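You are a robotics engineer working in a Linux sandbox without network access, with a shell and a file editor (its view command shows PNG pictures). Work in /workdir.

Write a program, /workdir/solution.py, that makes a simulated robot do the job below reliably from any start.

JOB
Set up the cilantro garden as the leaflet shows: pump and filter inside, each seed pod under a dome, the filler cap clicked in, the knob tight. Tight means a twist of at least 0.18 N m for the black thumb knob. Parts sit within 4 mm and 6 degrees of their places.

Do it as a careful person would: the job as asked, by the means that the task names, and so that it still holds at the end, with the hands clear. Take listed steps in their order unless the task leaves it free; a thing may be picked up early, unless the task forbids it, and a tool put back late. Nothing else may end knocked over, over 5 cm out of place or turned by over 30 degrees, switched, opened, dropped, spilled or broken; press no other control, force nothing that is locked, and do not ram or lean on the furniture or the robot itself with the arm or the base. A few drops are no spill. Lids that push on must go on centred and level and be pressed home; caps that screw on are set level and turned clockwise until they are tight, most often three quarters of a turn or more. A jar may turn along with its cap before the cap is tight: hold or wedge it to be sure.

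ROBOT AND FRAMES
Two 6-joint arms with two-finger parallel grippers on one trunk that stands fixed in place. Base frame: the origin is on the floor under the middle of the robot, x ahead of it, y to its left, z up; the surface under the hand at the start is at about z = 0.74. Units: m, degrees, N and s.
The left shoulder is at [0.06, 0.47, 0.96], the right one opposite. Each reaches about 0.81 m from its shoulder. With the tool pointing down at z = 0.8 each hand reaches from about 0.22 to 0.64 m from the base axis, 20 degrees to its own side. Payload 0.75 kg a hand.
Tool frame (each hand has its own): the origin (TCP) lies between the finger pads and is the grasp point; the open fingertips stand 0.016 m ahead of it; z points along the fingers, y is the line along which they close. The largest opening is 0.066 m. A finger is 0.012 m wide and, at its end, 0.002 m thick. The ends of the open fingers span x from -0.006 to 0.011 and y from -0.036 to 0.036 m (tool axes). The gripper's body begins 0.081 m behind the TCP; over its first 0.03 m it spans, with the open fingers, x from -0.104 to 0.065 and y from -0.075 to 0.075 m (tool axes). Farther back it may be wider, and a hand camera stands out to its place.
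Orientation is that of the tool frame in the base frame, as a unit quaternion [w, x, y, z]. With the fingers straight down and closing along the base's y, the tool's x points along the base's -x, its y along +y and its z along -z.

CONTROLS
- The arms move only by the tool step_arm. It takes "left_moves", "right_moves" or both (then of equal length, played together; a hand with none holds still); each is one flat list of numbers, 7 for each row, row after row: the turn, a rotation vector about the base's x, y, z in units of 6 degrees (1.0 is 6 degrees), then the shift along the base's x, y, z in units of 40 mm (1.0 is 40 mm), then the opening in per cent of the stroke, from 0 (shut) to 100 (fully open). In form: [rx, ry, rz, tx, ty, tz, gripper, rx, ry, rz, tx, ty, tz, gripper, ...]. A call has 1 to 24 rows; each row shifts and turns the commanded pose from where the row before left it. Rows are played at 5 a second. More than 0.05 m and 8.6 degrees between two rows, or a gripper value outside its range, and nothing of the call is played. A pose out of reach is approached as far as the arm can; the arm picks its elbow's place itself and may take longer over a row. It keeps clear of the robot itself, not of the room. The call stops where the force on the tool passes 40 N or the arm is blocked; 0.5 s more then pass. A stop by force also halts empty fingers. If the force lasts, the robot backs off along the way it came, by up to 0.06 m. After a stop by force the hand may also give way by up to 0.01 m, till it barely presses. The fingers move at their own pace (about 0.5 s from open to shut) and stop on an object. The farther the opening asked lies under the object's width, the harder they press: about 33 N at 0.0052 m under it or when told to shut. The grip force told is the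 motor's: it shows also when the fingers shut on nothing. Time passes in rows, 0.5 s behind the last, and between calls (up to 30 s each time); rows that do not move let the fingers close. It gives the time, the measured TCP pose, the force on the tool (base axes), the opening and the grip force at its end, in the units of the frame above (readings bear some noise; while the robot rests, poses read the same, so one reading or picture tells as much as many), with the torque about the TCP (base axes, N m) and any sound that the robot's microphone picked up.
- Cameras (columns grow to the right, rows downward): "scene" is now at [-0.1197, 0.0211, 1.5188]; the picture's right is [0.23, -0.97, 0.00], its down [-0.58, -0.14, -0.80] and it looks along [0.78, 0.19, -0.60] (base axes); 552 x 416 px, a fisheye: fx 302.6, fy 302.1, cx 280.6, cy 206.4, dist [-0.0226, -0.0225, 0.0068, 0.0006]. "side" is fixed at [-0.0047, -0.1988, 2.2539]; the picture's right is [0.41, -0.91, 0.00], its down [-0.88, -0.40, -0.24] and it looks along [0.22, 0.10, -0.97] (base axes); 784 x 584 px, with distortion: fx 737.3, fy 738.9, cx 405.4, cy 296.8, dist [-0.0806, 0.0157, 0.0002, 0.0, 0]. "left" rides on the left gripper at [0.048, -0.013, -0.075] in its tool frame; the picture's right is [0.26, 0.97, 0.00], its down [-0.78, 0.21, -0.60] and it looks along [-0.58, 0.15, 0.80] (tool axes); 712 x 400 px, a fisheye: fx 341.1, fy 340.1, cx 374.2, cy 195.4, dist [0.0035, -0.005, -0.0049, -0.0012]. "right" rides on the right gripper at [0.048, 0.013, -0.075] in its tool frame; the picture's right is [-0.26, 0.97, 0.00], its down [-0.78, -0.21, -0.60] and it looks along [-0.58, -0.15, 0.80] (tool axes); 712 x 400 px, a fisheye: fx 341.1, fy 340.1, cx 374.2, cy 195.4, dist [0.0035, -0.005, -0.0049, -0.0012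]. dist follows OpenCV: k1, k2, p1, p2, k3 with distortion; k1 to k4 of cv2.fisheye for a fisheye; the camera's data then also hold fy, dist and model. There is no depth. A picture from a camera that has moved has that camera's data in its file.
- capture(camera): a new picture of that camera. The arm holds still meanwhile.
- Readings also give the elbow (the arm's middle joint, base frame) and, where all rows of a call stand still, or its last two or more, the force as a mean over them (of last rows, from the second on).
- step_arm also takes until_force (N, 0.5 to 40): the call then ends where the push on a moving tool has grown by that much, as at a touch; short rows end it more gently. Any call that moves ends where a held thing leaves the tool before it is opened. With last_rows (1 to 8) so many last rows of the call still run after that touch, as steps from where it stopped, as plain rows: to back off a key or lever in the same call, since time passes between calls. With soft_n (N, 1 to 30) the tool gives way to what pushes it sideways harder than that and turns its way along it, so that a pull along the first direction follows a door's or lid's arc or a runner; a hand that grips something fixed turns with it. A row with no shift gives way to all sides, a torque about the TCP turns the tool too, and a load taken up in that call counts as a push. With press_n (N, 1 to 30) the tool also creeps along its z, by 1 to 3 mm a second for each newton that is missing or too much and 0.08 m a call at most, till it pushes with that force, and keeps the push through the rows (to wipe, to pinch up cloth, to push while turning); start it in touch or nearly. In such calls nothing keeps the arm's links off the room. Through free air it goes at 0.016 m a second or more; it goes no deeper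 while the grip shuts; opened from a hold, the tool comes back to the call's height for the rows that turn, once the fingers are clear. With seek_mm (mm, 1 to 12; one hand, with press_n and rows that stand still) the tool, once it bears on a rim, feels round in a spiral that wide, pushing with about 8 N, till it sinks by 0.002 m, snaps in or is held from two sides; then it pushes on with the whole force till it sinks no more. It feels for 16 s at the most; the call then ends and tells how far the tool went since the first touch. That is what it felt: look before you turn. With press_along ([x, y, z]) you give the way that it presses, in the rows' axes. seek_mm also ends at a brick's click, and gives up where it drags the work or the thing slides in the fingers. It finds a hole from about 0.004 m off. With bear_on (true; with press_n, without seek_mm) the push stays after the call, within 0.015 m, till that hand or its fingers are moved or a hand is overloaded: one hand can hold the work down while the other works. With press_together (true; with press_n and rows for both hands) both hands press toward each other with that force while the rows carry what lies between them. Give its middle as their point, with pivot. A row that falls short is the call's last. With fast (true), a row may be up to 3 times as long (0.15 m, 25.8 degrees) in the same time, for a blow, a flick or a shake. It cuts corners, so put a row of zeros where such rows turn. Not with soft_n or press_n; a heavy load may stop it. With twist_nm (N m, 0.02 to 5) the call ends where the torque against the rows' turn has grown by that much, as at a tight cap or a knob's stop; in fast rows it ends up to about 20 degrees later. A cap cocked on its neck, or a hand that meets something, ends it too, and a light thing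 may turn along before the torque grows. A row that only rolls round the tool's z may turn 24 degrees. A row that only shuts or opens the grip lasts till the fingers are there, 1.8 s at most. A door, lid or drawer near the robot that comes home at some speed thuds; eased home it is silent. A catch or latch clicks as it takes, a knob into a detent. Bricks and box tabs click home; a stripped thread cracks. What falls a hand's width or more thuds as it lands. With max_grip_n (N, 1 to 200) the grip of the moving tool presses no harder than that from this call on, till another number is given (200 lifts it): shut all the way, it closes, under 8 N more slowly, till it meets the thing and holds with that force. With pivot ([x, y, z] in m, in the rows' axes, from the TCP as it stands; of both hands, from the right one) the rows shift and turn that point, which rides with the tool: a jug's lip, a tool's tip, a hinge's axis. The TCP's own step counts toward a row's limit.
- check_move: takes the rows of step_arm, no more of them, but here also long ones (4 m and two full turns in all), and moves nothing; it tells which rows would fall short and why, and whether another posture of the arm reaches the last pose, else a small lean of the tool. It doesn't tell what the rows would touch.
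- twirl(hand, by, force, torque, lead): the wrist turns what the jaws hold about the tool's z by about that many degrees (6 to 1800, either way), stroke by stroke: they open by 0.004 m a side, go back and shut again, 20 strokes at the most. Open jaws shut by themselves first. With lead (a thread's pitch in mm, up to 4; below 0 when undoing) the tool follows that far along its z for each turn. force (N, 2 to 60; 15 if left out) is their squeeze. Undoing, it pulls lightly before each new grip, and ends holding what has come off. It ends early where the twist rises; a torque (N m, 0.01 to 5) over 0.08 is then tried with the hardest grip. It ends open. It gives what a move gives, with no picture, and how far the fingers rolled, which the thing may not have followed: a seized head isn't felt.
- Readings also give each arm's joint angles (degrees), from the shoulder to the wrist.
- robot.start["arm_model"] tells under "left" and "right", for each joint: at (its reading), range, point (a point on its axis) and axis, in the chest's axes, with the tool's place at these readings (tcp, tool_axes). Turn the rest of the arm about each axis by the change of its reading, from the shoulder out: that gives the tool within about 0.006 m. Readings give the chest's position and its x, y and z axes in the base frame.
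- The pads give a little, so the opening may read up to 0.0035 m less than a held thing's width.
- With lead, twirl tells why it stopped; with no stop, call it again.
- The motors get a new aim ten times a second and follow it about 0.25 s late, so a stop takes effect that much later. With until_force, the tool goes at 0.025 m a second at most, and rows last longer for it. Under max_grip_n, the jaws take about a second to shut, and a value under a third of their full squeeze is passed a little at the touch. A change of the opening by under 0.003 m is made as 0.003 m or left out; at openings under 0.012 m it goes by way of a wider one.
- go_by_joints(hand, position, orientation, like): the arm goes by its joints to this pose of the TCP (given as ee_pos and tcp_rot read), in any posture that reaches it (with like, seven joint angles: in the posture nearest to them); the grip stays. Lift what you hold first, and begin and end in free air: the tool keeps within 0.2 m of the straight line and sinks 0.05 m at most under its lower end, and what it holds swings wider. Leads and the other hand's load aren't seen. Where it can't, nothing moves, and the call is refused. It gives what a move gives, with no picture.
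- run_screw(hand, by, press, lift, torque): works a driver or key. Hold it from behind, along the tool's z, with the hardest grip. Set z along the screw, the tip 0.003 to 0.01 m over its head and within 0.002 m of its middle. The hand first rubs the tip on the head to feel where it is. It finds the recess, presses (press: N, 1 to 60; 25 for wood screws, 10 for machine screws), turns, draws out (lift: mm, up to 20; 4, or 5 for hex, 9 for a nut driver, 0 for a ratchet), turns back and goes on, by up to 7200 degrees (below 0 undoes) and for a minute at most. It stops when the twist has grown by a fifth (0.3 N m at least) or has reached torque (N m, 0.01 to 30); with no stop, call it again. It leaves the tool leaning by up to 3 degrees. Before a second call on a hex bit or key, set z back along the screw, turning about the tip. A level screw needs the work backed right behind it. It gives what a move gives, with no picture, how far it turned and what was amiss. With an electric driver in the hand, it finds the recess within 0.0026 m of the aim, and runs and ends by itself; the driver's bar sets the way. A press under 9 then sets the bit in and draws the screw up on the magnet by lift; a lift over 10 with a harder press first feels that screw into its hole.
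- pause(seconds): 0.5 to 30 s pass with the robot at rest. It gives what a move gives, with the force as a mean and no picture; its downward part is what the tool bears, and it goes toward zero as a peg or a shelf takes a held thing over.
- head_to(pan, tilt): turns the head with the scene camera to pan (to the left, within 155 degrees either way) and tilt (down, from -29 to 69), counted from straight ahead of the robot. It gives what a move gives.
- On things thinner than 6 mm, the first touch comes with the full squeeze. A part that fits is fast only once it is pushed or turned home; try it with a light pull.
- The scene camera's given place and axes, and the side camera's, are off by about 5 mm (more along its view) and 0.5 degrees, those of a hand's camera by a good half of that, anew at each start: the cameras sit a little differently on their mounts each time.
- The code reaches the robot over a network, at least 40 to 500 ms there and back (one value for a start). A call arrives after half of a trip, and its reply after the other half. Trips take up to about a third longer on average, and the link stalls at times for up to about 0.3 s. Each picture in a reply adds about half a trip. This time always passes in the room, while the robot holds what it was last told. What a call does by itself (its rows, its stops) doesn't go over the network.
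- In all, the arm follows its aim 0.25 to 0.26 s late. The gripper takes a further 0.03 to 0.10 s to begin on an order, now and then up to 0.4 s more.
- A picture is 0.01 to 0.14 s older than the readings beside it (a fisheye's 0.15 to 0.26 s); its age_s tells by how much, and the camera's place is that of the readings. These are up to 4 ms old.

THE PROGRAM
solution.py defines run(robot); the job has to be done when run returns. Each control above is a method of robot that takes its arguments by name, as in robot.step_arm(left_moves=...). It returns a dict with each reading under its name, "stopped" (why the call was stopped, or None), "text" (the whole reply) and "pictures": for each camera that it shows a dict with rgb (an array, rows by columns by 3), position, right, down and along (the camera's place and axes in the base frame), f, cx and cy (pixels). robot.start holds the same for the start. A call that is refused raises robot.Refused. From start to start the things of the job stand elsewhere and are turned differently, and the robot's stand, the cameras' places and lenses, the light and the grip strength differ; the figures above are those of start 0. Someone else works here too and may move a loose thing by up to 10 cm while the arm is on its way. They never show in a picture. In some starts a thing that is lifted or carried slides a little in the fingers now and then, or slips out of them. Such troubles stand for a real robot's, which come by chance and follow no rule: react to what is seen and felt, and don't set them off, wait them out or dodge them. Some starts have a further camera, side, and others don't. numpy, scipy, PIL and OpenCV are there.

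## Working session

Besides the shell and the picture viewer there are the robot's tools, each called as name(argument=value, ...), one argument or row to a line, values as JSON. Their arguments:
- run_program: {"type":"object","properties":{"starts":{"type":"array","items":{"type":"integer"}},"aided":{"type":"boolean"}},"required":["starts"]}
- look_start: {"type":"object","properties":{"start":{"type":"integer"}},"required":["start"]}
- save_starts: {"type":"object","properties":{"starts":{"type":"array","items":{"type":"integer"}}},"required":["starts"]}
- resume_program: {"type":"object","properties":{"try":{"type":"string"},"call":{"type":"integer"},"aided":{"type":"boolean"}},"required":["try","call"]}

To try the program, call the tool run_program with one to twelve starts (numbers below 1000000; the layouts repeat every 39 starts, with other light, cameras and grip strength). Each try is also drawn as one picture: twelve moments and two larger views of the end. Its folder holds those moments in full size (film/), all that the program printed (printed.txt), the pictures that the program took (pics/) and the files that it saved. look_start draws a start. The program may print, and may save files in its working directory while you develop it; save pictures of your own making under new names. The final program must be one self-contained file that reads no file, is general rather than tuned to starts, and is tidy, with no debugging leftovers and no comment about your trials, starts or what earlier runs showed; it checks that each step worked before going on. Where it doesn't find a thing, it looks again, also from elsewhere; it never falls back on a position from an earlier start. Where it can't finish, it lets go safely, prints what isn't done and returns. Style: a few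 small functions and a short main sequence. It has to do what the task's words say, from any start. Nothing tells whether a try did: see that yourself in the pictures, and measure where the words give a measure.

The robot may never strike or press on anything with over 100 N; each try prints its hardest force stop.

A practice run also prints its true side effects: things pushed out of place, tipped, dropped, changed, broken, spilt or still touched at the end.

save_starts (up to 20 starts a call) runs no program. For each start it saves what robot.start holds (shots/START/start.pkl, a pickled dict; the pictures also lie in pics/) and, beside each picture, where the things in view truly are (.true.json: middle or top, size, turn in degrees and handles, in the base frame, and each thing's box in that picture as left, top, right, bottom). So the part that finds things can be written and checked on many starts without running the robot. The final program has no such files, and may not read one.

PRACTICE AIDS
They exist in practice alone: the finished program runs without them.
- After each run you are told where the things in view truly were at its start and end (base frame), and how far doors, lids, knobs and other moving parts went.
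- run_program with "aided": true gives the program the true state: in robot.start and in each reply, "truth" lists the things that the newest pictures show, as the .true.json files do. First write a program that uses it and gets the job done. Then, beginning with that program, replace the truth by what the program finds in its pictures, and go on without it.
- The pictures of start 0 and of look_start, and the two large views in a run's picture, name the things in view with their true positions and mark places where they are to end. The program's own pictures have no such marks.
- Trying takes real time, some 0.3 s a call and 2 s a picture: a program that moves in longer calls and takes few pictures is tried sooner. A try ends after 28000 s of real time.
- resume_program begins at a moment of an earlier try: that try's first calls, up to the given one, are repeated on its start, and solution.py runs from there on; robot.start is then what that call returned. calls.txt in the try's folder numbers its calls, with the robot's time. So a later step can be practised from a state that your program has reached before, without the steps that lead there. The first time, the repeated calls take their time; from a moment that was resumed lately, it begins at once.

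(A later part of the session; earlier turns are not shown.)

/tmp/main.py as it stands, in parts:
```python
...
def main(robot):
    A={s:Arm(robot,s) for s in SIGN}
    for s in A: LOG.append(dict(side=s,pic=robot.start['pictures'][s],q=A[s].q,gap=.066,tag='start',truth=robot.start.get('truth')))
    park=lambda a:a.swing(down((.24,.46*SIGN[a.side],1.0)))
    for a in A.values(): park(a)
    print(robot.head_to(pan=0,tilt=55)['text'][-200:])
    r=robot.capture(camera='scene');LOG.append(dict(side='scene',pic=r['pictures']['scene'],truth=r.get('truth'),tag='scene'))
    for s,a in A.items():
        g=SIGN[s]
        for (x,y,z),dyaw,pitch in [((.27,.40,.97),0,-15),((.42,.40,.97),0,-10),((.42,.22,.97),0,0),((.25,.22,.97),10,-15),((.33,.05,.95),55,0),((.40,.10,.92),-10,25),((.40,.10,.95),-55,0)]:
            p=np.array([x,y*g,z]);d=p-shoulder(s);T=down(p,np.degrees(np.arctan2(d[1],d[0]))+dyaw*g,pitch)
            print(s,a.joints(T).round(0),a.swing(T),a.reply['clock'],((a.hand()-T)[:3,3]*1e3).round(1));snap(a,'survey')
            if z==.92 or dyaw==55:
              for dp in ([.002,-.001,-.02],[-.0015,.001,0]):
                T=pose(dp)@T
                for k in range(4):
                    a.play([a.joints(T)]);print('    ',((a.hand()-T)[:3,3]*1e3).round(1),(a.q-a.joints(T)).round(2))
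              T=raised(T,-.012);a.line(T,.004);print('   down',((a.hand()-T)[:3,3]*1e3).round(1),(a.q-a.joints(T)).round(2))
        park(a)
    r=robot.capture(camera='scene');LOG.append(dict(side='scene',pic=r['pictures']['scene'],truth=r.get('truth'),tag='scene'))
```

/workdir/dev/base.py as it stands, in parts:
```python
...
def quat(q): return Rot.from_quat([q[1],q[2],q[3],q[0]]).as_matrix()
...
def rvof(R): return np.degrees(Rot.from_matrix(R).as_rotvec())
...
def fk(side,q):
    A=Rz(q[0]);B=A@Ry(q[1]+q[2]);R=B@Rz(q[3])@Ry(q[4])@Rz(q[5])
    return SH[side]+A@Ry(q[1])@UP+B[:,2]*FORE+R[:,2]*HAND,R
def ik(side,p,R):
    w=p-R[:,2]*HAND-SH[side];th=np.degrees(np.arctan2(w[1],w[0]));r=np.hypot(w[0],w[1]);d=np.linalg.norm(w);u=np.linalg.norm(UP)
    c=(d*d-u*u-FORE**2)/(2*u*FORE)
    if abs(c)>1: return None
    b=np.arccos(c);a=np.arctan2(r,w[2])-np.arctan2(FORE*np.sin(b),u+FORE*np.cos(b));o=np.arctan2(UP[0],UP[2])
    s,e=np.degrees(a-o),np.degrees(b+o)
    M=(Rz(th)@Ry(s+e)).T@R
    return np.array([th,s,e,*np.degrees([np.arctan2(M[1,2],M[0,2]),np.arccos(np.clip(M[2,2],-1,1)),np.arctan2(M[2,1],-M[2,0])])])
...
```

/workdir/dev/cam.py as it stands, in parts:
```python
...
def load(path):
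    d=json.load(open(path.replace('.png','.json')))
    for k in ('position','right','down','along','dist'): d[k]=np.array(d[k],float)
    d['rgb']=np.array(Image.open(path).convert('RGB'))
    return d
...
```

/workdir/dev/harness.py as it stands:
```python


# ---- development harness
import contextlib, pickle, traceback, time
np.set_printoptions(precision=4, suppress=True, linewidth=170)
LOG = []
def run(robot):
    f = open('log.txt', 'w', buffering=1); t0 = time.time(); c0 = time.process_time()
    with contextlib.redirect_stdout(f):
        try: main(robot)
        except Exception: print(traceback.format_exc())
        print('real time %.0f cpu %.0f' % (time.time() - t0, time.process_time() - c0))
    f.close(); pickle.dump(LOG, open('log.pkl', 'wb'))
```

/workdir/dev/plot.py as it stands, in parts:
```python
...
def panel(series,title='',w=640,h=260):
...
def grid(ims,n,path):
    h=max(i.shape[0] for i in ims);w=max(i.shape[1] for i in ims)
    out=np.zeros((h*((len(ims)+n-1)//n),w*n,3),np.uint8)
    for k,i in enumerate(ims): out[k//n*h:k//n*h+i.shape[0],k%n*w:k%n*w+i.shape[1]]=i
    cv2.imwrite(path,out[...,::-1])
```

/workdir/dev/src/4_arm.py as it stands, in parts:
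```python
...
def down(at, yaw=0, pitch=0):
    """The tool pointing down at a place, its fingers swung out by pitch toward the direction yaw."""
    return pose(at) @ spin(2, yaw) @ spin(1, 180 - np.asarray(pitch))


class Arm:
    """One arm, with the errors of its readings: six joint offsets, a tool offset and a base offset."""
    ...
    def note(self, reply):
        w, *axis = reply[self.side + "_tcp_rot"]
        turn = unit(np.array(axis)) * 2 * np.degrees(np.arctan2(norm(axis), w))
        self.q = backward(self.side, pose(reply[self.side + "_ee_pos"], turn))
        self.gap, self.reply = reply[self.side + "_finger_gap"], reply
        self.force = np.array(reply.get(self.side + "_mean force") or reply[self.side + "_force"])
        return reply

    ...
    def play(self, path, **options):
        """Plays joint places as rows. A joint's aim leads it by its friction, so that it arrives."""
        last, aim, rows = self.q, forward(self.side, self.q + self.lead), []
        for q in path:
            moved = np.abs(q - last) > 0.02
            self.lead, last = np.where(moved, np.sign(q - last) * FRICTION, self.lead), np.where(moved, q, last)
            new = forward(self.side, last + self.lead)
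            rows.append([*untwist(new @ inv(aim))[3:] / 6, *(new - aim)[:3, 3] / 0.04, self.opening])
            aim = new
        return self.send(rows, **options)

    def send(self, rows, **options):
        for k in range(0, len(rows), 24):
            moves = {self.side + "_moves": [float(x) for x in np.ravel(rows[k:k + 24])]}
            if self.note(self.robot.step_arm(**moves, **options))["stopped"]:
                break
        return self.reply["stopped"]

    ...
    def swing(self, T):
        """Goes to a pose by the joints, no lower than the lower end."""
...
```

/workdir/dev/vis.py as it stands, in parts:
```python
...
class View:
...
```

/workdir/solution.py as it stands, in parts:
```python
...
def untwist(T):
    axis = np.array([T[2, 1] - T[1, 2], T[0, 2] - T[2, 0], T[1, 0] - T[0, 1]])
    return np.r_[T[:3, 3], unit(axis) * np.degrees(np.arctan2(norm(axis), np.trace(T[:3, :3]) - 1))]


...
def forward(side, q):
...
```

```bash
cd /workdir; ls runs; tail -n +5 runs/0{09,10}_start4/log.txt | cut -c1-120
```

```text
002_start1
003_start0
004_start0
005_start0
006_start0
007_start9
008_start11
008_start9
010_start4
==> runs/010_start4/log.txt <==
head pan, tilt: [0.0, 55.0]
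left [-18. -13. 123.  -0.  85.  -0.] None 9.9 [-3.7  2.2 -4. ]
left [-11.  10.  95.  -0.  85.  -0.] None 13.4 [-0.4 -1.8 -3.8]
left [-35.  17.  85.  -0.  79.   0.] None 17.3 [ 0.6  1.9 -2.4]
left [-51.   4. 104.  -2.  87.  -8.] None 20.9 [ 2.4 -0.7  5.8]
left [-57.  30.  68.   0.  82. -55.] None 25.0 [ 0.3  2.5 -7.6]
     [-1.1 -2.2  4.7] [-0.3  -0.2  -0.57  0.16  0.39  0.15]
     [-0.2 -0.7 -1.3] [-0.07  0.04  0.19  0.03 -0.39 -0.05]
     [-0.1  0.4 -1.1] [ 0.12 -0.01  0.24 -0.26 -0.19  0.19]
     [ 0.5  2.6 -0.9] [ 0.08 -0.02  0.21  0.33  0.29 -0.29]
     [ 1.9 -1.1 -0.9] [ 0.14  0.39 -0.48 -0.07  0.    0.18]
     [ 1.5 -0.6 -1.5] [ 0.17  0.32 -0.26 -0.16 -0.1   0.23]
     [-0.9  1.1 -0.6] [ 0.01 -0.04  0.18 -0.06  0.17  0.05]
     [-0.7  0.4 -0.3] [-0.   -0.09  0.22 -0.1  -0.06  0.04]
   down [ 0.4 -1.   5.6] [-0.07 -0.51 -0.23  0.13  0.1  -0.53]
left [-45.  18.  97.  -8.  41.  17.] None 38.9 [-3.4 -2.2 -3.6]
     [0.2 0.4 4.4] [ 0.24 -0.55  0.07 -0.75  0.16  0.77]
     [ 1.9  1.6 -0.3] [ 0.17 -0.17  0.49  0.29 -0.88 -0.3 ]
     [-2.6  3.5 -4. ] [0.07 0.04 0.51 0.08 0.44 0.18]
     [-0.3 -1.   0.1] [-0.03  0.08 -0.14 -0.28  0.08 -0.1 ]
     [ 2.5 -1.8  0.6] [-0.    0.32 -0.56  0.24 -0.08  0.11]
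     [-0.5 -0.3 -0.7] [-0.06  0.12 -0.09  0.01  0.16 -0.22]
     [-0.2 -0.3 -0.6] [-0.05  0.01  0.15 -0.03 -0.3   0.18]
     [0.3 0.4 0.3] [ 0.01 -0.08  0.07  0.17 -0.09  0.02]
   down [ 0.2 -0.1  4.3] [ 0.   -0.52  0.01  0.04  0.11 -0.14]
left [-47.  31.  66.  -0.  83.  55.] None 52.9 [-1.1  2.  -4.4]
right [ 18. -13. 123.   0.  85.   0.] None 60.4 [-4.  -4.4 -5.1]
right [11. 10. 95.  0. 85.  0.] None 63.9 [-1.6  1.7 -2.8]
right [35. 17. 85.  0. 79. -0.] None 67.7 [ 1.8 -1.9 -2.3]
right [ 51.   4. 104.   2.  87.   8.] None 71.4 [1.9 2.  5.3]
right [57. 30. 68. -0. 82. 55.] None 75.5 [-0.6 -4.3 -6.4]
     [-1.7  4.1  4.2] [ 0.39 -0.01 -0.8   0.07  0.3  -0.11]
     [ 0.7  0.2 -0.4] [-0.05  0.13 -0.15 -0.    0.02 -0.08]
     [ 0.9 -1.1 -1.2] [-0.04  0.12  0.03 -0.29  0.07  0.33]
     [-1.3  0.3 -1.6] [-0.03  0.09  0.16  0.45 -0.08 -0.61]
     [ 1.3 -1.6 -1.6] [-0.28  0.1   0.15  0.13 -0.02  0.13]
     [-0.4 -2.2 -1.5] [ 0.06  0.05  0.21 -0.39  0.31  0.22]
     [-0.5  0.1 -1.2] [ 0.12  0.03  0.18 -0.16 -0.18  0.01]
     [-1.6  1.2 -0.1] [ 0.04 -0.03  0.08  0.49 -0.14 -0.08]
   down [1.6 3.3 7. ] [ 0.09 -0.21 -1.01 -0.1   0.33  0.08]
right [ 45.  18.  97.   8.  41. -17.] None 89.7 [-1.6 -0.2 -3.6]
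     [ 0.4 -0.5  4.3] [-0.12 -0.56  0.11  0.2   0.04 -0.04]
     [ 1.1 -0.5 -1.1] [-0.16  0.1   0.14  0.22 -0.39 -0.11]
     [-0.7 -2.8 -2.2] [-0.14  0.04  0.19 -0.2   0.42 -0.16]
     [-0.5 -0.9 -1.3] [-0.03  0.02  0.19 -0.01 -0.03  0.37]
     [ 0.5  0.1 -0.8] [ 0.08  0.08  0.06 -0.4  -0.29 -0.38]
     [-1.   0.7  0.1] [ 0.06  0.12 -0.31  0.19  0.57  0.13]
     [1.8 2.1 1.3] [ 0.02  0.11 -0.26  0.09 -0.44 -0.39]
     [ 0.4  0.1 -0.2] [ 0.09  0.06 -0.06 -0.46 -0.05  1.06]
   down [-0.8  0.6  3.8] [ 0.05 -0.53  0.16  0.29 -0.03 -0.47]
right [ 47.  31.  66.   0.  83. -55.] None 103.5 [ 0.7 -2.3 -4.7]
real time 167 cpu 1tail: cannot open 'runs/009_start4/log.txt' for reading: No such file or directory
```

```bash
cd /workdir/dev; . ~/.env; cat > /tmp/a.py <<'E'
import sys; sys.path.insert(0,'/workdir/dev')
from base import *
for f in ['008_start9','006_start0']:
  L=[l for l in pickle.load(open(f'../runs/{f}/log.pkl','rb')) if 'cp' in l]
  for s,sg in(('left',[-1,1,1,-1,1,-1]),('right',[1,1,1,1,1,1])):
    D=[]
    for l in L:
        if l['side']!=s:continue
        r=l['r'];q=np.array(r[s+'_joint angles'])[[0,1,3,4,5,6]]*sg;p,R=fk(s,q)
        D.append(np.r_[(np.array(r[s+'_ee_pos'])-p)*1e3,rvof(quat(r[s+'_tcp_rot'])@R.T),ik(s,np.array(r[s+'_ee_pos']),quat(r[s+'_tcp_rot']))-q])
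    D=np.array(D);print(f,s,len(D),np.median(D,0).round(2),(1.48*np.median(abs(D-np.median(D,0)),0)).round(2))
import solution as S
E
python /tmp/a.py 2>&1 | head; cd ..; python - <<'E'
import pickle,sys,numpy as np
sys.path.insert(0,'dev');import solution as S;from vis import *
L=pickle.load(open('runs/010_start4/log.pkl','rb'))
print(L[3]['pic']['position'],L[3]['pic']['right'])
for l in L:
    if l['tag']=='survey':
        v=View(l['pic']);print(l['side'],(S.untwist(inv(S.forward(l['side'],l['q']))@v.read@inv(MOUNT[l['side']]))*[1e3,1e3,1e3,1,1,1]).round(2))
E
```

```text
008_start9 left 26 [ 0.11 -0.04  0.04 -0.02 -0.01  0.03  0.02 -0.02  0.01 -0.03 -0.02 -0.02] [0.27 0.25 0.34 0.06 0.04 0.04 0.03 0.05 0.08 0.05 0.07 0.06]
008_start9 right 1 [-0.21  0.22 -0.09 -0.07 -0.02  0.01  0.12 -0.04  0.05 -0.07 -0.02  0.12] [0. 0. 0. 0. 0. 0. 0. 0. 0. 0. 0. 0.]
006_start0 left 88 [ 0.08 -0.04  0.29 -0.01 -0.01  0.06  0.   -0.04 -0.03  0.01  0.05 -0.06] [0.28 0.27 0.22 0.06 0.07 0.06 0.06 0.05 0.05 0.07 0.09 0.08]
006_start0 right 37 [ 0.11  0.08  0.32  0.03 -0.06 -0.02  0.   -0.04 -0.01  0.01 -0.    0.04] [0.21 0.24 0.24 0.05 0.07 0.06 0.05 0.05 0.08 0.07 0.07 0.08]
[0.2381 0.3974 1.0511] [0.0624 0.9954 0.0724]
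left [-0.12 -0.27 -0.08  0.06  0.03 -0.02]
left [-0.09  0.25 -0.27 -0.   -0.02 -0.02]
left [-0.1   0.02 -0.12  0.02 -0.03 -0.05]
left [-0.05  0.23  0.05  0.01 -0.01 -0.01]
left [-0.1  -0.06 -0.   -0.06 -0.   -0.06]
left [-0.38  0.07  0.01  0.1   0.08 -0.05]
left [-0.57 -0.01 -0.22 -0.05 -0.04 -0.06]
right [ 0.18  0.54  0.53  0.06  0.1  -0.11]
right [ 0.49  0.48  0.39  0.02  0.04 -0.02]
right [ 0.22  0.66  0.34 -0.04  0.05 -0.12]
right [ 0.15  0.74  0.34 -0.01  0.03 -0.01]
right [ 0.71  0.04  0.48  0.04  0.08 -0.05]
right [ 0.31  0.41  0.66 -0.03  0.1  -0.03]
right [-0.78  0.59  0.44 -0.01 -0.03 -0.11]
```

```bash
cd /workdir; cat > /tmp/main2.py <<'E'
def main(robot):
    a=Arm(robot,'left');b=Arm(robot,'right');rng=np.random.default_rng(0)
    b.swing(down((.24,-.46,1.0)))
    a.swing(down((.40,.10,.92),-47,10));a.note(robot.pause(seconds=1))
    q0=a.q.copy();c=np.zeros(6)
    def step(new,n,tag):
        nonlocal c
        rows=[]
        for k in range(n):
            A=forward('left',q0+c+(new-c)*k/n);B=forward('left',q0+c+(new-c)*(k+1)/n)
            rows.append([*untwist(B@inv(A))[3:]/6,*(B-A)[:3,3]/.04,100])
        c=new;a.send(rows);LOG.append((tag,c.copy(),a.q-q0,a.reply['clock']))
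    sc=np.array([1,2,1,1,1,1.5])
    for k in range(8): step(c,1,'zero')
    for d in [1]*10+[-1]*20+[1]*14: step(c+d*.08*sc,1,'ramp')
    for k in range(6): step(c,1,'zero')
    for n in(1,4):
        for k in range(24): step(rng.normal(0,.4,6)*sc,n,'rand%d'%n)
    for k in range(8):
        step(rng.normal(0,2,6),3,'big')
        for j in range(3):step(c,1,'after')
E
cat dev/src/1_geometry.py dev/src/4_arm.py /tmp/main2.py dev/harness.py > solution.py
```

```text
(no output)
```

run_program(
  starts=[11],
)

```text
start 11: the program ran to its end; ended at 151 s after 141 calls; force stops 0; side effects: none; picture: runs/011_start11/film.png
truly, at the start (base frame, m): garden tank middle [0.497, 0.039, 0.78], turned 3.0 degrees; water pump middle [0.269, 0.422, 0.762], turned -92.0 degrees; blue filter middle [0.2, 0.24, 0.759], turned 45.0 degrees; green deck middle [0.234, 0.0, 0.755], turned -86.0 degrees; net basket middle [0.458, -0.147, 0.762], turned 47.0 degrees; cilantro seed pod middle [0.264, -0.457, 0.764], turned 5.0 degrees; clear dome middle [0.533, -0.28, 0.759], turned 79.0 degrees; net basket middle [0.295, -0.237, 0.762], turned 160.0 degrees; cilantro seed pod middle [0.395, -0.215, 0.764], turned 180.0 degrees; clear dome middle [0.408, -0.402, 0.759], turned 79.0 degrees; net basket middle [0.542, -0.492, 0.762], turned -1.0 degrees; cilantro seed pod middle [0.457, -0.475, 0.764], turned 5.0 degrees; clear dome middle [0.359, -0.128, 0.759], turned -163.0 degrees; net basket middle [0.508, -0.425, 0.762], turned -87.0 degrees; cilantro seed pod middle [0.532, -0.357, 0.764], turned -125.0 degrees; clear dome middle [0.22, -0.312, 0.759], turned -93.0 degrees
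truly, at the end (base frame, m): garden tank middle [0.497, 0.039, 0.78], turned 3.0 degrees; water pump middle [0.269, 0.422, 0.762], turned -92.0 degrees; blue filter middle [0.2, 0.24, 0.759], turned 45.0 degrees; green deck middle [0.234, 0.0, 0.755], turned -86.0 degrees; net basket middle [0.458, -0.147, 0.762], turned 47.0 degrees; cilantro seed pod middle [0.264, -0.457, 0.764], turned 5.0 degrees; clear dome middle [0.533, -0.28, 0.759], turned 79.0 degrees; net basket middle [0.295, -0.237, 0.762], turned 160.0 degrees; cilantro seed pod middle [0.395, -0.215, 0.764], turned 180.0 degrees; clear dome middle [0.408, -0.402, 0.759], turned 79.0 degrees; net basket middle [0.542, -0.492, 0.762], turned -1.0 degrees; cilantro seed pod middle [0.457, -0.475, 0.764], turned 5.0 degrees; clear dome middle [0.359, -0.128, 0.759], turned -163.0 degrees; net basket middle [0.508, -0.425, 0.762], turned -87.0 degrees; cilantro seed pod middle [0.532, -0.357, 0.764], turned -125.0 degrees; clear dome middle [0.22, -0.312, 0.759], turned -93.0 degrees
```

```bash
cd /workdir/dev; . ~/.env; cat ../runs/011*/log.txt; cat > /tmp/a.py <<'E'
import sys; sys.path.insert(0,'/workdir/dev')
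from plot import *; import pickle,glob
L=pickle.load(open(glob.glob('../runs/011*/log.pkl')[0],'rb'))
c=np.array([l[1] for l in L]);q=np.array([l[2] for l in L]);n=np.arange(len(L))
P=[]
for j in range(6):
    P.append(panel([(n[:58],c[:58,j]),(n[:58],q[:58,j])],f'j{j} cmd red, meas green',520,190))
    P.append(panel([(np.diff(c[57:82,j]),(q-c)[58:82,j],0),(np.diff(c[81:106,j]),(q-c)[82:106,j],0)],f'j{j} meas-cmd vs step; red 1 row, green 4',520,190))
    P.append(panel([(n[106:],(q-c)[106:,j]),(n[106::4],np.sign(np.diff(c[105:,j]))[::4]*.1,0)],f'j{j} meas-cmd after big',520,190))
grid(P,3,'../tmp/m.png')
E
python /tmp/a.py
```

```text
real time 183 cpu 0
```

View /workdir/tmp/m.png

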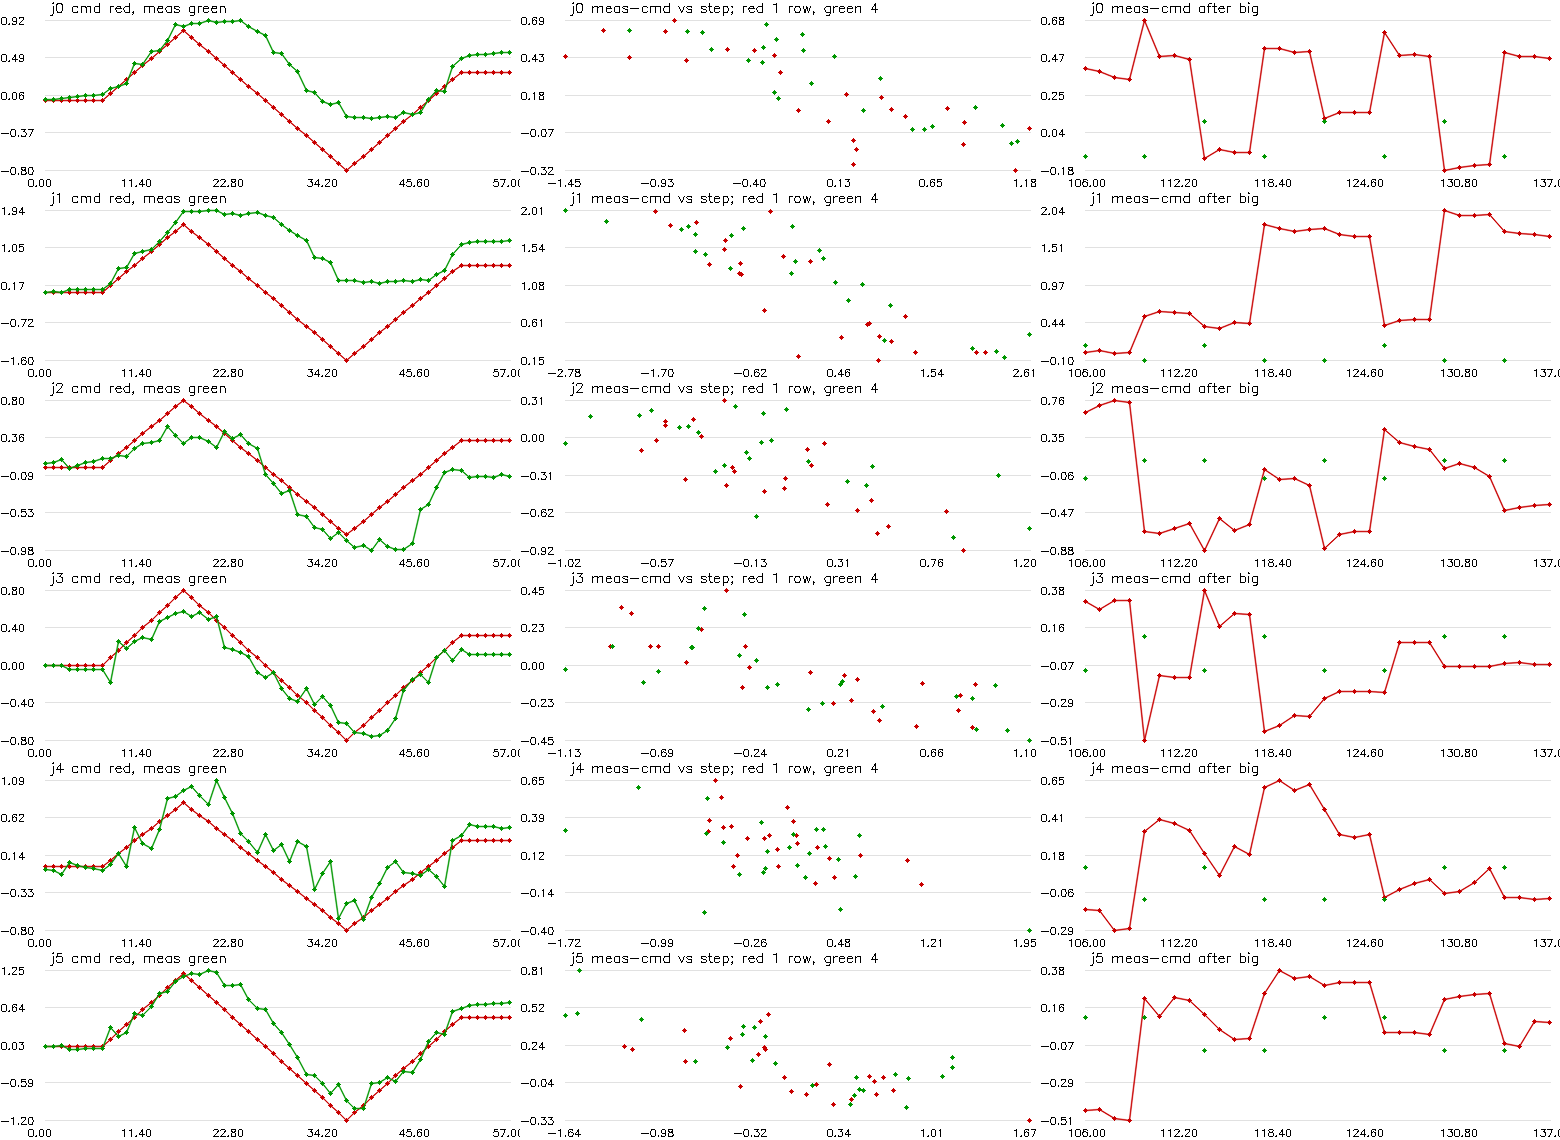

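```bash
cd /workdir; sed -i 's/^FRICTION = .*/FRICTION = np.array([0.22, 0.65, 0.3, 0.08, 0.08, 0.2])/; s/moved = np.abs(q - last) > 0.02/moved = np.abs(q - last) > np.where((q - last) * self.lead > 0, 0, 0.03 + FRICTION \/ 5)/' dev/src/4_arm.py; sed -i 's/if z==.92 or dyaw==55:/if z==.92:/' /tmp/main.py; cat dev/src/1_geometry.py dev/src/4_arm.py /tmp/main.py dev/harness.py > solution.py
```

```text
(no output)
```

run_program(
  starts=[2,5,6,7,47,48],
  aided=true,
)

```text
start 2: the program ran to its end; ended at 75 s after 67 calls; force stops 0; side effects: none; picture: runs/012_start2/film.png
truly, at the start (base frame, m): garden tank middle [0.59, 0.084, 0.78], turned 97.0 degrees; water pump middle [0.406, 0.168, 0.762], turned 151.0 degrees; blue filter middle [0.294, 0.364, 0.759], turned 95.0 degrees; green deck middle [0.301, 0.114, 0.755], turned -88.0 degrees; net basket middle [0.483, -0.367, 0.762], turned -166.0 degrees; cilantro seed pod middle [0.534, -0.442, 0.764], turned -130.0 degrees; clear dome middle [0.627, -0.169, 0.759], turned 68.0 degrees; net basket middle [0.556, -0.364, 0.762], turned 65.0 degrees; cilantro seed pod middle [0.658, -0.245, 0.764], turned 80.0 degrees; clear dome middle [0.524, -0.238, 0.759], turned 145.0 degrees; net basket middle [0.331, -0.108, 0.762], turned -127.0 degrees; cilantro seed pod middle [0.248, -0.126, 0.764], turned -78.0 degrees; clear dome middle [0.337, -0.334, 0.759], turned 48.0 degrees; net basket middle [0.447, -0.135, 0.762], turned 56.0 degrees; cilantro seed pod middle [0.552, -0.164, 0.764], turned 17.0 degrees; clear dome middle [0.408, 0.039, 0.759], turned -8.0 degrees
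truly, at the end (base frame, m): garden tank middle [0.59, 0.084, 0.78], turned 97.0 degrees; water pump middle [0.406, 0.168, 0.762], turned 151.0 degrees; blue filter middle [0.294, 0.364, 0.759], turned 95.0 degrees; green deck middle [0.301, 0.114, 0.755], turned -88.0 degrees; net basket middle [0.483, -0.367, 0.762], turned -166.0 degrees; cilantro seed pod middle [0.534, -0.442, 0.764], turned -130.0 degrees; clear dome middle [0.627, -0.169, 0.759], turned 68.0 degrees; net basket middle [0.556, -0.364, 0.762], turned 65.0 degrees; cilantro seed pod middle [0.658, -0.245, 0.764], turned 80.0 degrees; clear dome middle [0.524, -0.238, 0.759], turned 145.0 degrees; net basket middle [0.331, -0.108, 0.762], turned -127.0 degrees; cilantro seed pod middle [0.248, -0.126, 0.764], turned -78.0 degrees; clear dome middle [0.337, -0.334, 0.759], turned 48.0 degrees; net basket middle [0.447, -0.135, 0.762], turned 56.0 degrees; cilantro seed pod middle [0.552, -0.164, 0.764], turned 17.0 degrees; clear dome middle [0.408, 0.039, 0.759], turned -8.0 degrees

start 5: the program ran to its end; ended at 80 s after 67 calls; force stops 0; side effects: none; picture: runs/012_start5/film.png
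truly, at the start (base frame, m): garden tank middle [0.584, 0.098, 0.78], turned -142.0 degrees; water pump middle [0.64, 0.347, 0.762], turned 179.0 degrees; blue filter middle [0.369, 0.315, 0.759], turned 12.0 degrees; green deck middle [0.33, 0.055, 0.755], turned -83.0 degrees; net basket middle [0.379, -0.206, 0.762], turned -128.0 degrees; cilantro seed pod middle [0.431, -0.108, 0.764], turned -177.0 degrees; clear dome middle [0.586, -0.207, 0.759], turned -127.0 degrees; net basket middle [0.327, -0.37, 0.762], turned -59.0 degrees; cilantro seed pod middle [0.362, -0.131, 0.764], turned -37.0 degrees; clear dome middle [0.242, -0.28, 0.759], turned -17.0 degrees; net basket middle [0.426, -0.28, 0.762], turned -145.0 degrees; cilantro seed pod middle [0.594, -0.079, 0.764], turned -92.0 degrees; clear dome middle [0.598, -0.364, 0.759], turned 139.0 degrees; net basket middle [0.505, -0.268, 0.762], turned -20.0 degrees; cilantro seed pod middle [0.503, -0.172, 0.764], turned 136.0 degrees; clear dome middle [0.267, -0.146, 0.759], turned 158.0 degrees
truly, at the end (base frame, m): garden tank middle [0.584, 0.098, 0.78], turned -142.0 degrees; water pump middle [0.64, 0.347, 0.762], turned 179.0 degrees; blue filter middle [0.369, 0.315, 0.759], turned 12.0 degrees; green deck middle [0.33, 0.055, 0.755], turned -83.0 degrees; net basket middle [0.379, -0.206, 0.762], turned -128.0 degrees; cilantro seed pod middle [0.431, -0.108, 0.764], turned -177.0 degrees; clear dome middle [0.586, -0.207, 0.759], turned -127.0 degrees; net basket middle [0.327, -0.37, 0.762], turned -59.0 degrees; cilantro seed pod middle [0.362, -0.131, 0.764], turned -37.0 degrees; clear dome middle [0.242, -0.28, 0.759], turned -17.0 degrees; net basket middle [0.426, -0.28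, 0.762], turned -145.0 degrees; cilantro seed pod middle [0.594, -0.079, 0.764], turned -92.0 degrees; clear dome middle [0.598, -0.364, 0.759], turned 139.0 degrees; net basket middle [0.505, -0.268, 0.762], turned -20.0 degrees; cilantro seed pod middle [0.503, -0.172, 0.764], turned 136.0 degrees; clear dome middle [0.267, -0.146, 0.759], turned 158.0 degrees

start 6: the program ran to its end; ended at 96 s after 67 calls; force stops 0; side effects: none; picture: runs/012_start6/film.png
truly, at the start (base frame, m): garden tank middle [0.613, 0.088, 0.78], turned 87.0 degrees; water pump middle [0.321, 0.383, 0.762], turned 113.0 degrees; blue filter middle [0.493, 0.187, 0.759], turned -118.0 degrees; green deck middle [0.344, 0.164, 0.755], turned -91.0 degrees; net basket middle [0.586, -0.18, 0.762], turned -86.0 degrees; cilantro seed pod middle [0.294, -0.358, 0.764], turned 51.0 degrees; clear dome middle [0.387, -0.038, 0.759], turned 17.0 degrees; net basket middle [0.62, -0.12, 0.762], turned -176.0 degrees; cilantro seed pod middle [0.345, -0.297, 0.764], turned 44.0 degrees; clear dome middle [0.459, -0.223, 0.759], turned 138.0 degrees; net basket middle [0.476, -0.464, 0.762], turned -174.0 degrees; cilantro seed pod middle [0.548, -0.266, 0.764], turned 85.0 degrees; clear dome middle [0.658, -0.201, 0.759], turned -174.0 degrees; net basket middle [0.541, -0.384, 0.762], turned -30.0 degrees; cilantro seed pod middle [0.36, -0.195, 0.764], turned -148.0 degrees; clear dome middle [0.386, -0.12, 0.759], turned -70.0 degrees
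truly, at the end (base frame, m): garden tank middle [0.613, 0.088, 0.78], turned 87.0 degrees; water pump middle [0.321, 0.383, 0.762], turned 113.0 degrees; blue filter middle [0.493, 0.187, 0.759], turned -118.0 degrees; green deck middle [0.344, 0.164, 0.755], turned -91.0 degrees; net basket middle [0.586, -0.18, 0.762], turned -86.0 degrees; cilantro seed pod middle [0.294, -0.358, 0.764], turned 51.0 degrees; clear dome middle [0.387, -0.038, 0.759], turned 17.0 degrees; net basket middle [0.62, -0.12, 0.762], turned -176.0 degrees; cilantro seed pod middle [0.345, -0.297, 0.764], turned 44.0 degrees; clear dome middle [0.459, -0.223, 0.759], turned 138.0 degrees; net basket middle [0.476, -0.464, 0.762], turned -174.0 degrees; cilantro seed pod middle [0.548, -0.266, 0.764], turned 85.0 degrees; clear dome middle [0.658, -0.201, 0.759], turned -174.0 degrees; net basket middle [0.541, -0.384, 0.762], turned -30.0 degrees; cilantro seed pod middle [0.36, -0.195, 0.764], turned -148.0 degrees; clear dome middle [0.386, -0.12, 0.759], turned -70.0 degrees

start 7: the program ran to its end; ended at 79 s after 67 calls; force stops 0; side effects: none; picture: runs/012_start7/film.png
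truly, at the start (base frame, m): garden tank middle [0.451, -0.106, 0.78], turned -93.0 degrees; water pump middle [0.268, 0.146, 0.762], turned -20.0 degrees; blue filter middle [0.254, 0.286, 0.759], turned -171.0 degrees; green deck middle [0.276, -0.125, 0.755], turned -94.0 degrees; net basket middle [0.379, -0.302, 0.762], turned -98.0 degrees; cilantro seed pod middle [0.488, -0.422, 0.764], turned 23.0 degrees; clear dome middle [0.636, -0.195, 0.759], turned -125.0 degrees; net basket middle [0.37, -0.514, 0.762], turned -108.0 degrees; cilantro seed pod middle [0.32, -0.36, 0.764], turned -157.0 degrees; clear dome middle [0.24, -0.444, 0.759], turned 107.0 degrees; net basket middle [0.598, -0.3, 0.762], turned -19.0 degrees; cilantro seed pod middle [0.621, -0.448, 0.764], turned -164.0 degrees; clear dome middle [0.559, -0.452, 0.759], turned -105.0 degrees; net basket middle [0.514, -0.627, 0.762], turned 97.0 degrees; cilantro seed pod middle [0.582, -0.557, 0.764], turned -34.0 degrees; clear dome middle [0.388, -0.39, 0.759], turned -57.0 degrees
truly, at the end (base frame, m): garden tank middle [0.451, -0.106, 0.78], turned -93.0 degrees; water pump middle [0.268, 0.146, 0.762], turned -20.0 degrees; blue filter middle [0.254, 0.286, 0.759], turned -171.0 degrees; green deck middle [0.276, -0.125, 0.755], turned -94.0 degrees; net basket middle [0.379, -0.302, 0.762], turned -98.0 degrees; cilantro seed pod middle [0.488, -0.422, 0.764], turned 23.0 degrees; clear dome middle [0.636, -0.195, 0.759], turned -125.0 degrees; net basket middle [0.37, -0.514, 0.762], turned -108.0 degrees; cilantro seed pod middle [0.32, -0.36, 0.764], turned -157.0 degrees; clear dome middle [0.24, -0.444, 0.759], turned 107.0 degrees; net basket middle [0.598, -0.3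, 0.762], turned -19.0 degrees; cilantro seed pod middle [0.621, -0.448, 0.764], turned -164.0 degrees; clear dome middle [0.559, -0.452, 0.759], turned -105.0 degrees; net basket middle [0.514, -0.627, 0.762], turned 97.0 degrees; cilantro seed pod middle [0.582, -0.557, 0.764], turned -34.0 degrees; clear dome middle [0.388, -0.39, 0.759], turned -57.0 degrees

start 47: the program ran to its end; ended at 83 s after 67 calls; force stops 0; side effects: none; picture: runs/012_start47/film.png
truly, at the start (base frame, m): garden tank middle [0.45, 0.036, 0.78], turned -92.0 degrees; water pump middle [0.324, 0.259, 0.762], turned -94.0 degrees; blue filter middle [0.524, 0.471, 0.759], turned -43.0 degrees; green deck middle [0.3, 0.023, 0.755], turned -88.0 degrees; net basket middle [0.554, -0.217, 0.762], turned 62.0 degrees; cilantro seed pod middle [0.624, 0.131, 0.764], turned 65.0 degrees; clear dome middle [0.455, -0.228, 0.759], turned -26.0 degrees; net basket middle [0.581, 0.024, 0.762], turned -76.0 degrees; cilantro seed pod middle [0.511, -0.346, 0.764], turned -161.0 degrees; clear dome middle [0.356, -0.252, 0.759], turned -73.0 degrees; net basket middle [0.575, -0.321, 0.762], turned 167.0 degrees; cilantro seed pod middle [0.551, -0.396, 0.764], turned -12.0 degrees; clear dome middle [0.63, -0.135, 0.759], turned 38.0 degrees; net basket middle [0.538, -0.452, 0.762], turned 15.0 degrees; cilantro seed pod middle [0.345, -0.329, 0.764], turned -112.0 degrees; clear dome middle [0.277, -0.304, 0.759], turned 145.0 degrees
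truly, at the end (base frame, m): garden tank middle [0.45, 0.036, 0.78], turned -92.0 degrees; water pump middle [0.324, 0.259, 0.762], turned -94.0 degrees; blue filter middle [0.524, 0.471, 0.759], turned -43.0 degrees; green deck middle [0.3, 0.023, 0.755], turned -88.0 degrees; net basket middle [0.554, -0.217, 0.762], turned 62.0 degrees; cilantro seed pod middle [0.624, 0.131, 0.764], turned 65.0 degrees; clear dome middle [0.455, -0.228, 0.759], turned -26.0 degrees; net basket middle [0.581, 0.024, 0.762], turned -76.0 degrees; cilantro seed pod middle [0.511, -0.346, 0.764], turned -161.0 degrees; clear dome middle [0.356, -0.252, 0.759], turned -73.0 degrees; net basket middle [0.575, -0.321, 0.762], turned 167.0 degrees; cilantro seed pod middle [0.551, -0.396, 0.764], turned -12.0 degrees; clear dome middle [0.63, -0.135, 0.759], turned 38.0 degrees; net basket middle [0.538, -0.452, 0.762], turned 15.0 degrees; cilantro seed pod middle [0.345, -0.329, 0.764], turned -112.0 degrees; clear dome middle [0.277, -0.304, 0.759], turned 145.0 degrees

start 48: the program ran to its end; ended at 78 s after 67 calls; force stops 0; side effects: none; picture: runs/012_start48/film.png
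truly, at the start (base frame, m): garden tank middle [0.427, 0.03, 0.78], turned -90.0 degrees; water pump middle [0.633, 0.193, 0.762], turned -51.0 degrees; blue filter middle [0.228, 0.486, 0.759], turned 164.0 degrees; green deck middle [0.249, 0.027, 0.755], turned -95.0 degrees; net basket middle [0.454, -0.238, 0.762], turned -133.0 degrees; cilantro seed pod middle [0.388, -0.378, 0.764], turned -36.0 degrees; clear dome middle [0.569, -0.04, 0.759], turned -158.0 degrees; net basket middle [0.545, -0.423, 0.762], turned -66.0 degrees; cilantro seed pod middle [0.472, -0.161, 0.764], turned -2.0 degrees; clear dome middle [0.265, -0.349, 0.759], turned 147.0 degrees; net basket middle [0.49, -0.345, 0.762], turned -137.0 degrees; cilantro seed pod middle [0.55, -0.131, 0.764], turned 22.0 degrees; clear dome middle [0.373, -0.231, 0.759], turned -66.0 degrees; net basket middle [0.39, -0.505, 0.762], turned 77.0 degrees; cilantro seed pod middle [0.412, -0.154, 0.764], turned -168.0 degrees; clear dome middle [0.291, -0.223, 0.759], turned -68.0 degrees
truly, at the end (base frame, m): garden tank middle [0.427, 0.03, 0.78], turned -90.0 degrees; water pump middle [0.633, 0.193, 0.762], turned -51.0 degrees; blue filter middle [0.228, 0.486, 0.759], turned 164.0 degrees; green deck middle [0.249, 0.027, 0.755], turned -95.0 degrees; net basket middle [0.454, -0.238, 0.762], turned -133.0 degrees; cilantro seed pod middle [0.388, -0.378, 0.764], turned -36.0 degrees; clear dome middle [0.569, -0.04, 0.759], turned -158.0 degrees; net basket middle [0.545, -0.423, 0.762], turned -66.0 degrees; cilantro seed pod middle [0.472, -0.161, 0.764], turned -2.0 degrees; clear dome middle [0.265, -0.349, 0.759], turned 147.0 degrees; net basket middle [0.49, -0.345, 0.762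], turned -137.0 degrees; cilantro seed pod middle [0.55, -0.131, 0.764], turned 22.0 degrees; clear dome middle [0.373, -0.231, 0.759], turned -66.0 degrees; net basket middle [0.39, -0.505, 0.762], turned 77.0 degrees; cilantro seed pod middle [0.412, -0.154, 0.764], turned -168.0 degrees; clear dome middle [0.291, -0.223, 0.759], turned -68.0 degrees
```

```bash
cd /workdir; tail -qn1 runs/012*/log.txt; for s in 2 5 47; do grep -E '^  ' runs/012_start$s/log.txt | cut -d']' -f1 | tr -s ' ' | tr '\n' ' '; echo; done; cd dev; . ~/.env; cat > /tmp/a.py <<'E'
import sys; sys.path.insert(0,'/workdir/dev')
from plot import *; import pickle,glob
ims=[]
for f in sorted(glob.glob('../runs/012*/log.pkl')):
    L=pickle.load(open(f,'rb'));im=[l for l in L if l['side']=='scene'][0]['pic']['rgb']
    ims.append(cv2.resize(im[90:340,70:490],None,fx=1.8,fy=1.8,interpolation=cv2.INTER_CUBIC))
grid(ims,2,'../tmp/m.png')
E
python /tmp/a.py
```

```text
real time 122 cpu 1
real time 134 cpu 1
real time 124 cpu 1
real time 129 cpu 1
real time 145 cpu 1
real time 134 cpu 1
 [-0.8 0.6 0.4  [ 0.1 0.6 -2.1  [ 0.5 -0.6 -1.   [-0. -1.7 2.1  [-0.8 -0.6 0.5  [0.3 0.9 0.3  [-0.4 0.5 -0.4  [-0.2 0.3 1.   down [-0. 0. 1.  [-0.7 -0.5 2.6  [ 1.2 -0.5 0.2  [-0.4 -1.8 -3.3  [-2.1 -0.3 -2.1  [1.5 1.5 2.3  [-0.7 1.1 1.   [ 0. -0.2 0.5  [-1.4 -2.2 -0.2  down [1.2 2. 1.2 
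 [0.6 2.7 0.5  [ 0.1 1.1 -1.9  [-0.4 -0.1 -1.4  [ 0. -0.9 -0.9  [ 1.4 -0.8 0.6  [-0.7 -0.4 0.5  [-0.2 -0.4 2.3  [-0.6 0.7 -0.3  down [0.3 0.1 0.   [-0. 0.1 1.2  [ 1. -1. -1.4  [-0.6 -1.7 -1.4  [-0.5 0.8 -0.2  [1.9 0.2 1.2  [-0.2 -0.2 1.2  [-1.6 -1.3 -1.3  [-0.6 1.1 -1.2  down [0.1 1.1 2.9 
 [-0.7 3. 0.9  [ 0.1 1.2 -2.6  [ 0.7 -1.8 0.2  [ 0. -1.3 1.7  [ 0.5 -0.3 -0.1  [-0.4 -0.3 -0.4  [-1.7 -0.2 -0.8  [-0.3 1.6 -0.8  down [ 0.8 -0.6 1.6  [ 1.2 -0.3 1.2  [ 0.4 -0.9 -0.8  [-0.1 -0.5 -1.   [-1.3 0.5 -1.5  [ 0.8 -1.2 -1.4  [ 0.4 -0.4 1.2  [0.3 1.8 1.2  [-2. 0.8 -0.6  down [-0.9 0.8 0.4 
```

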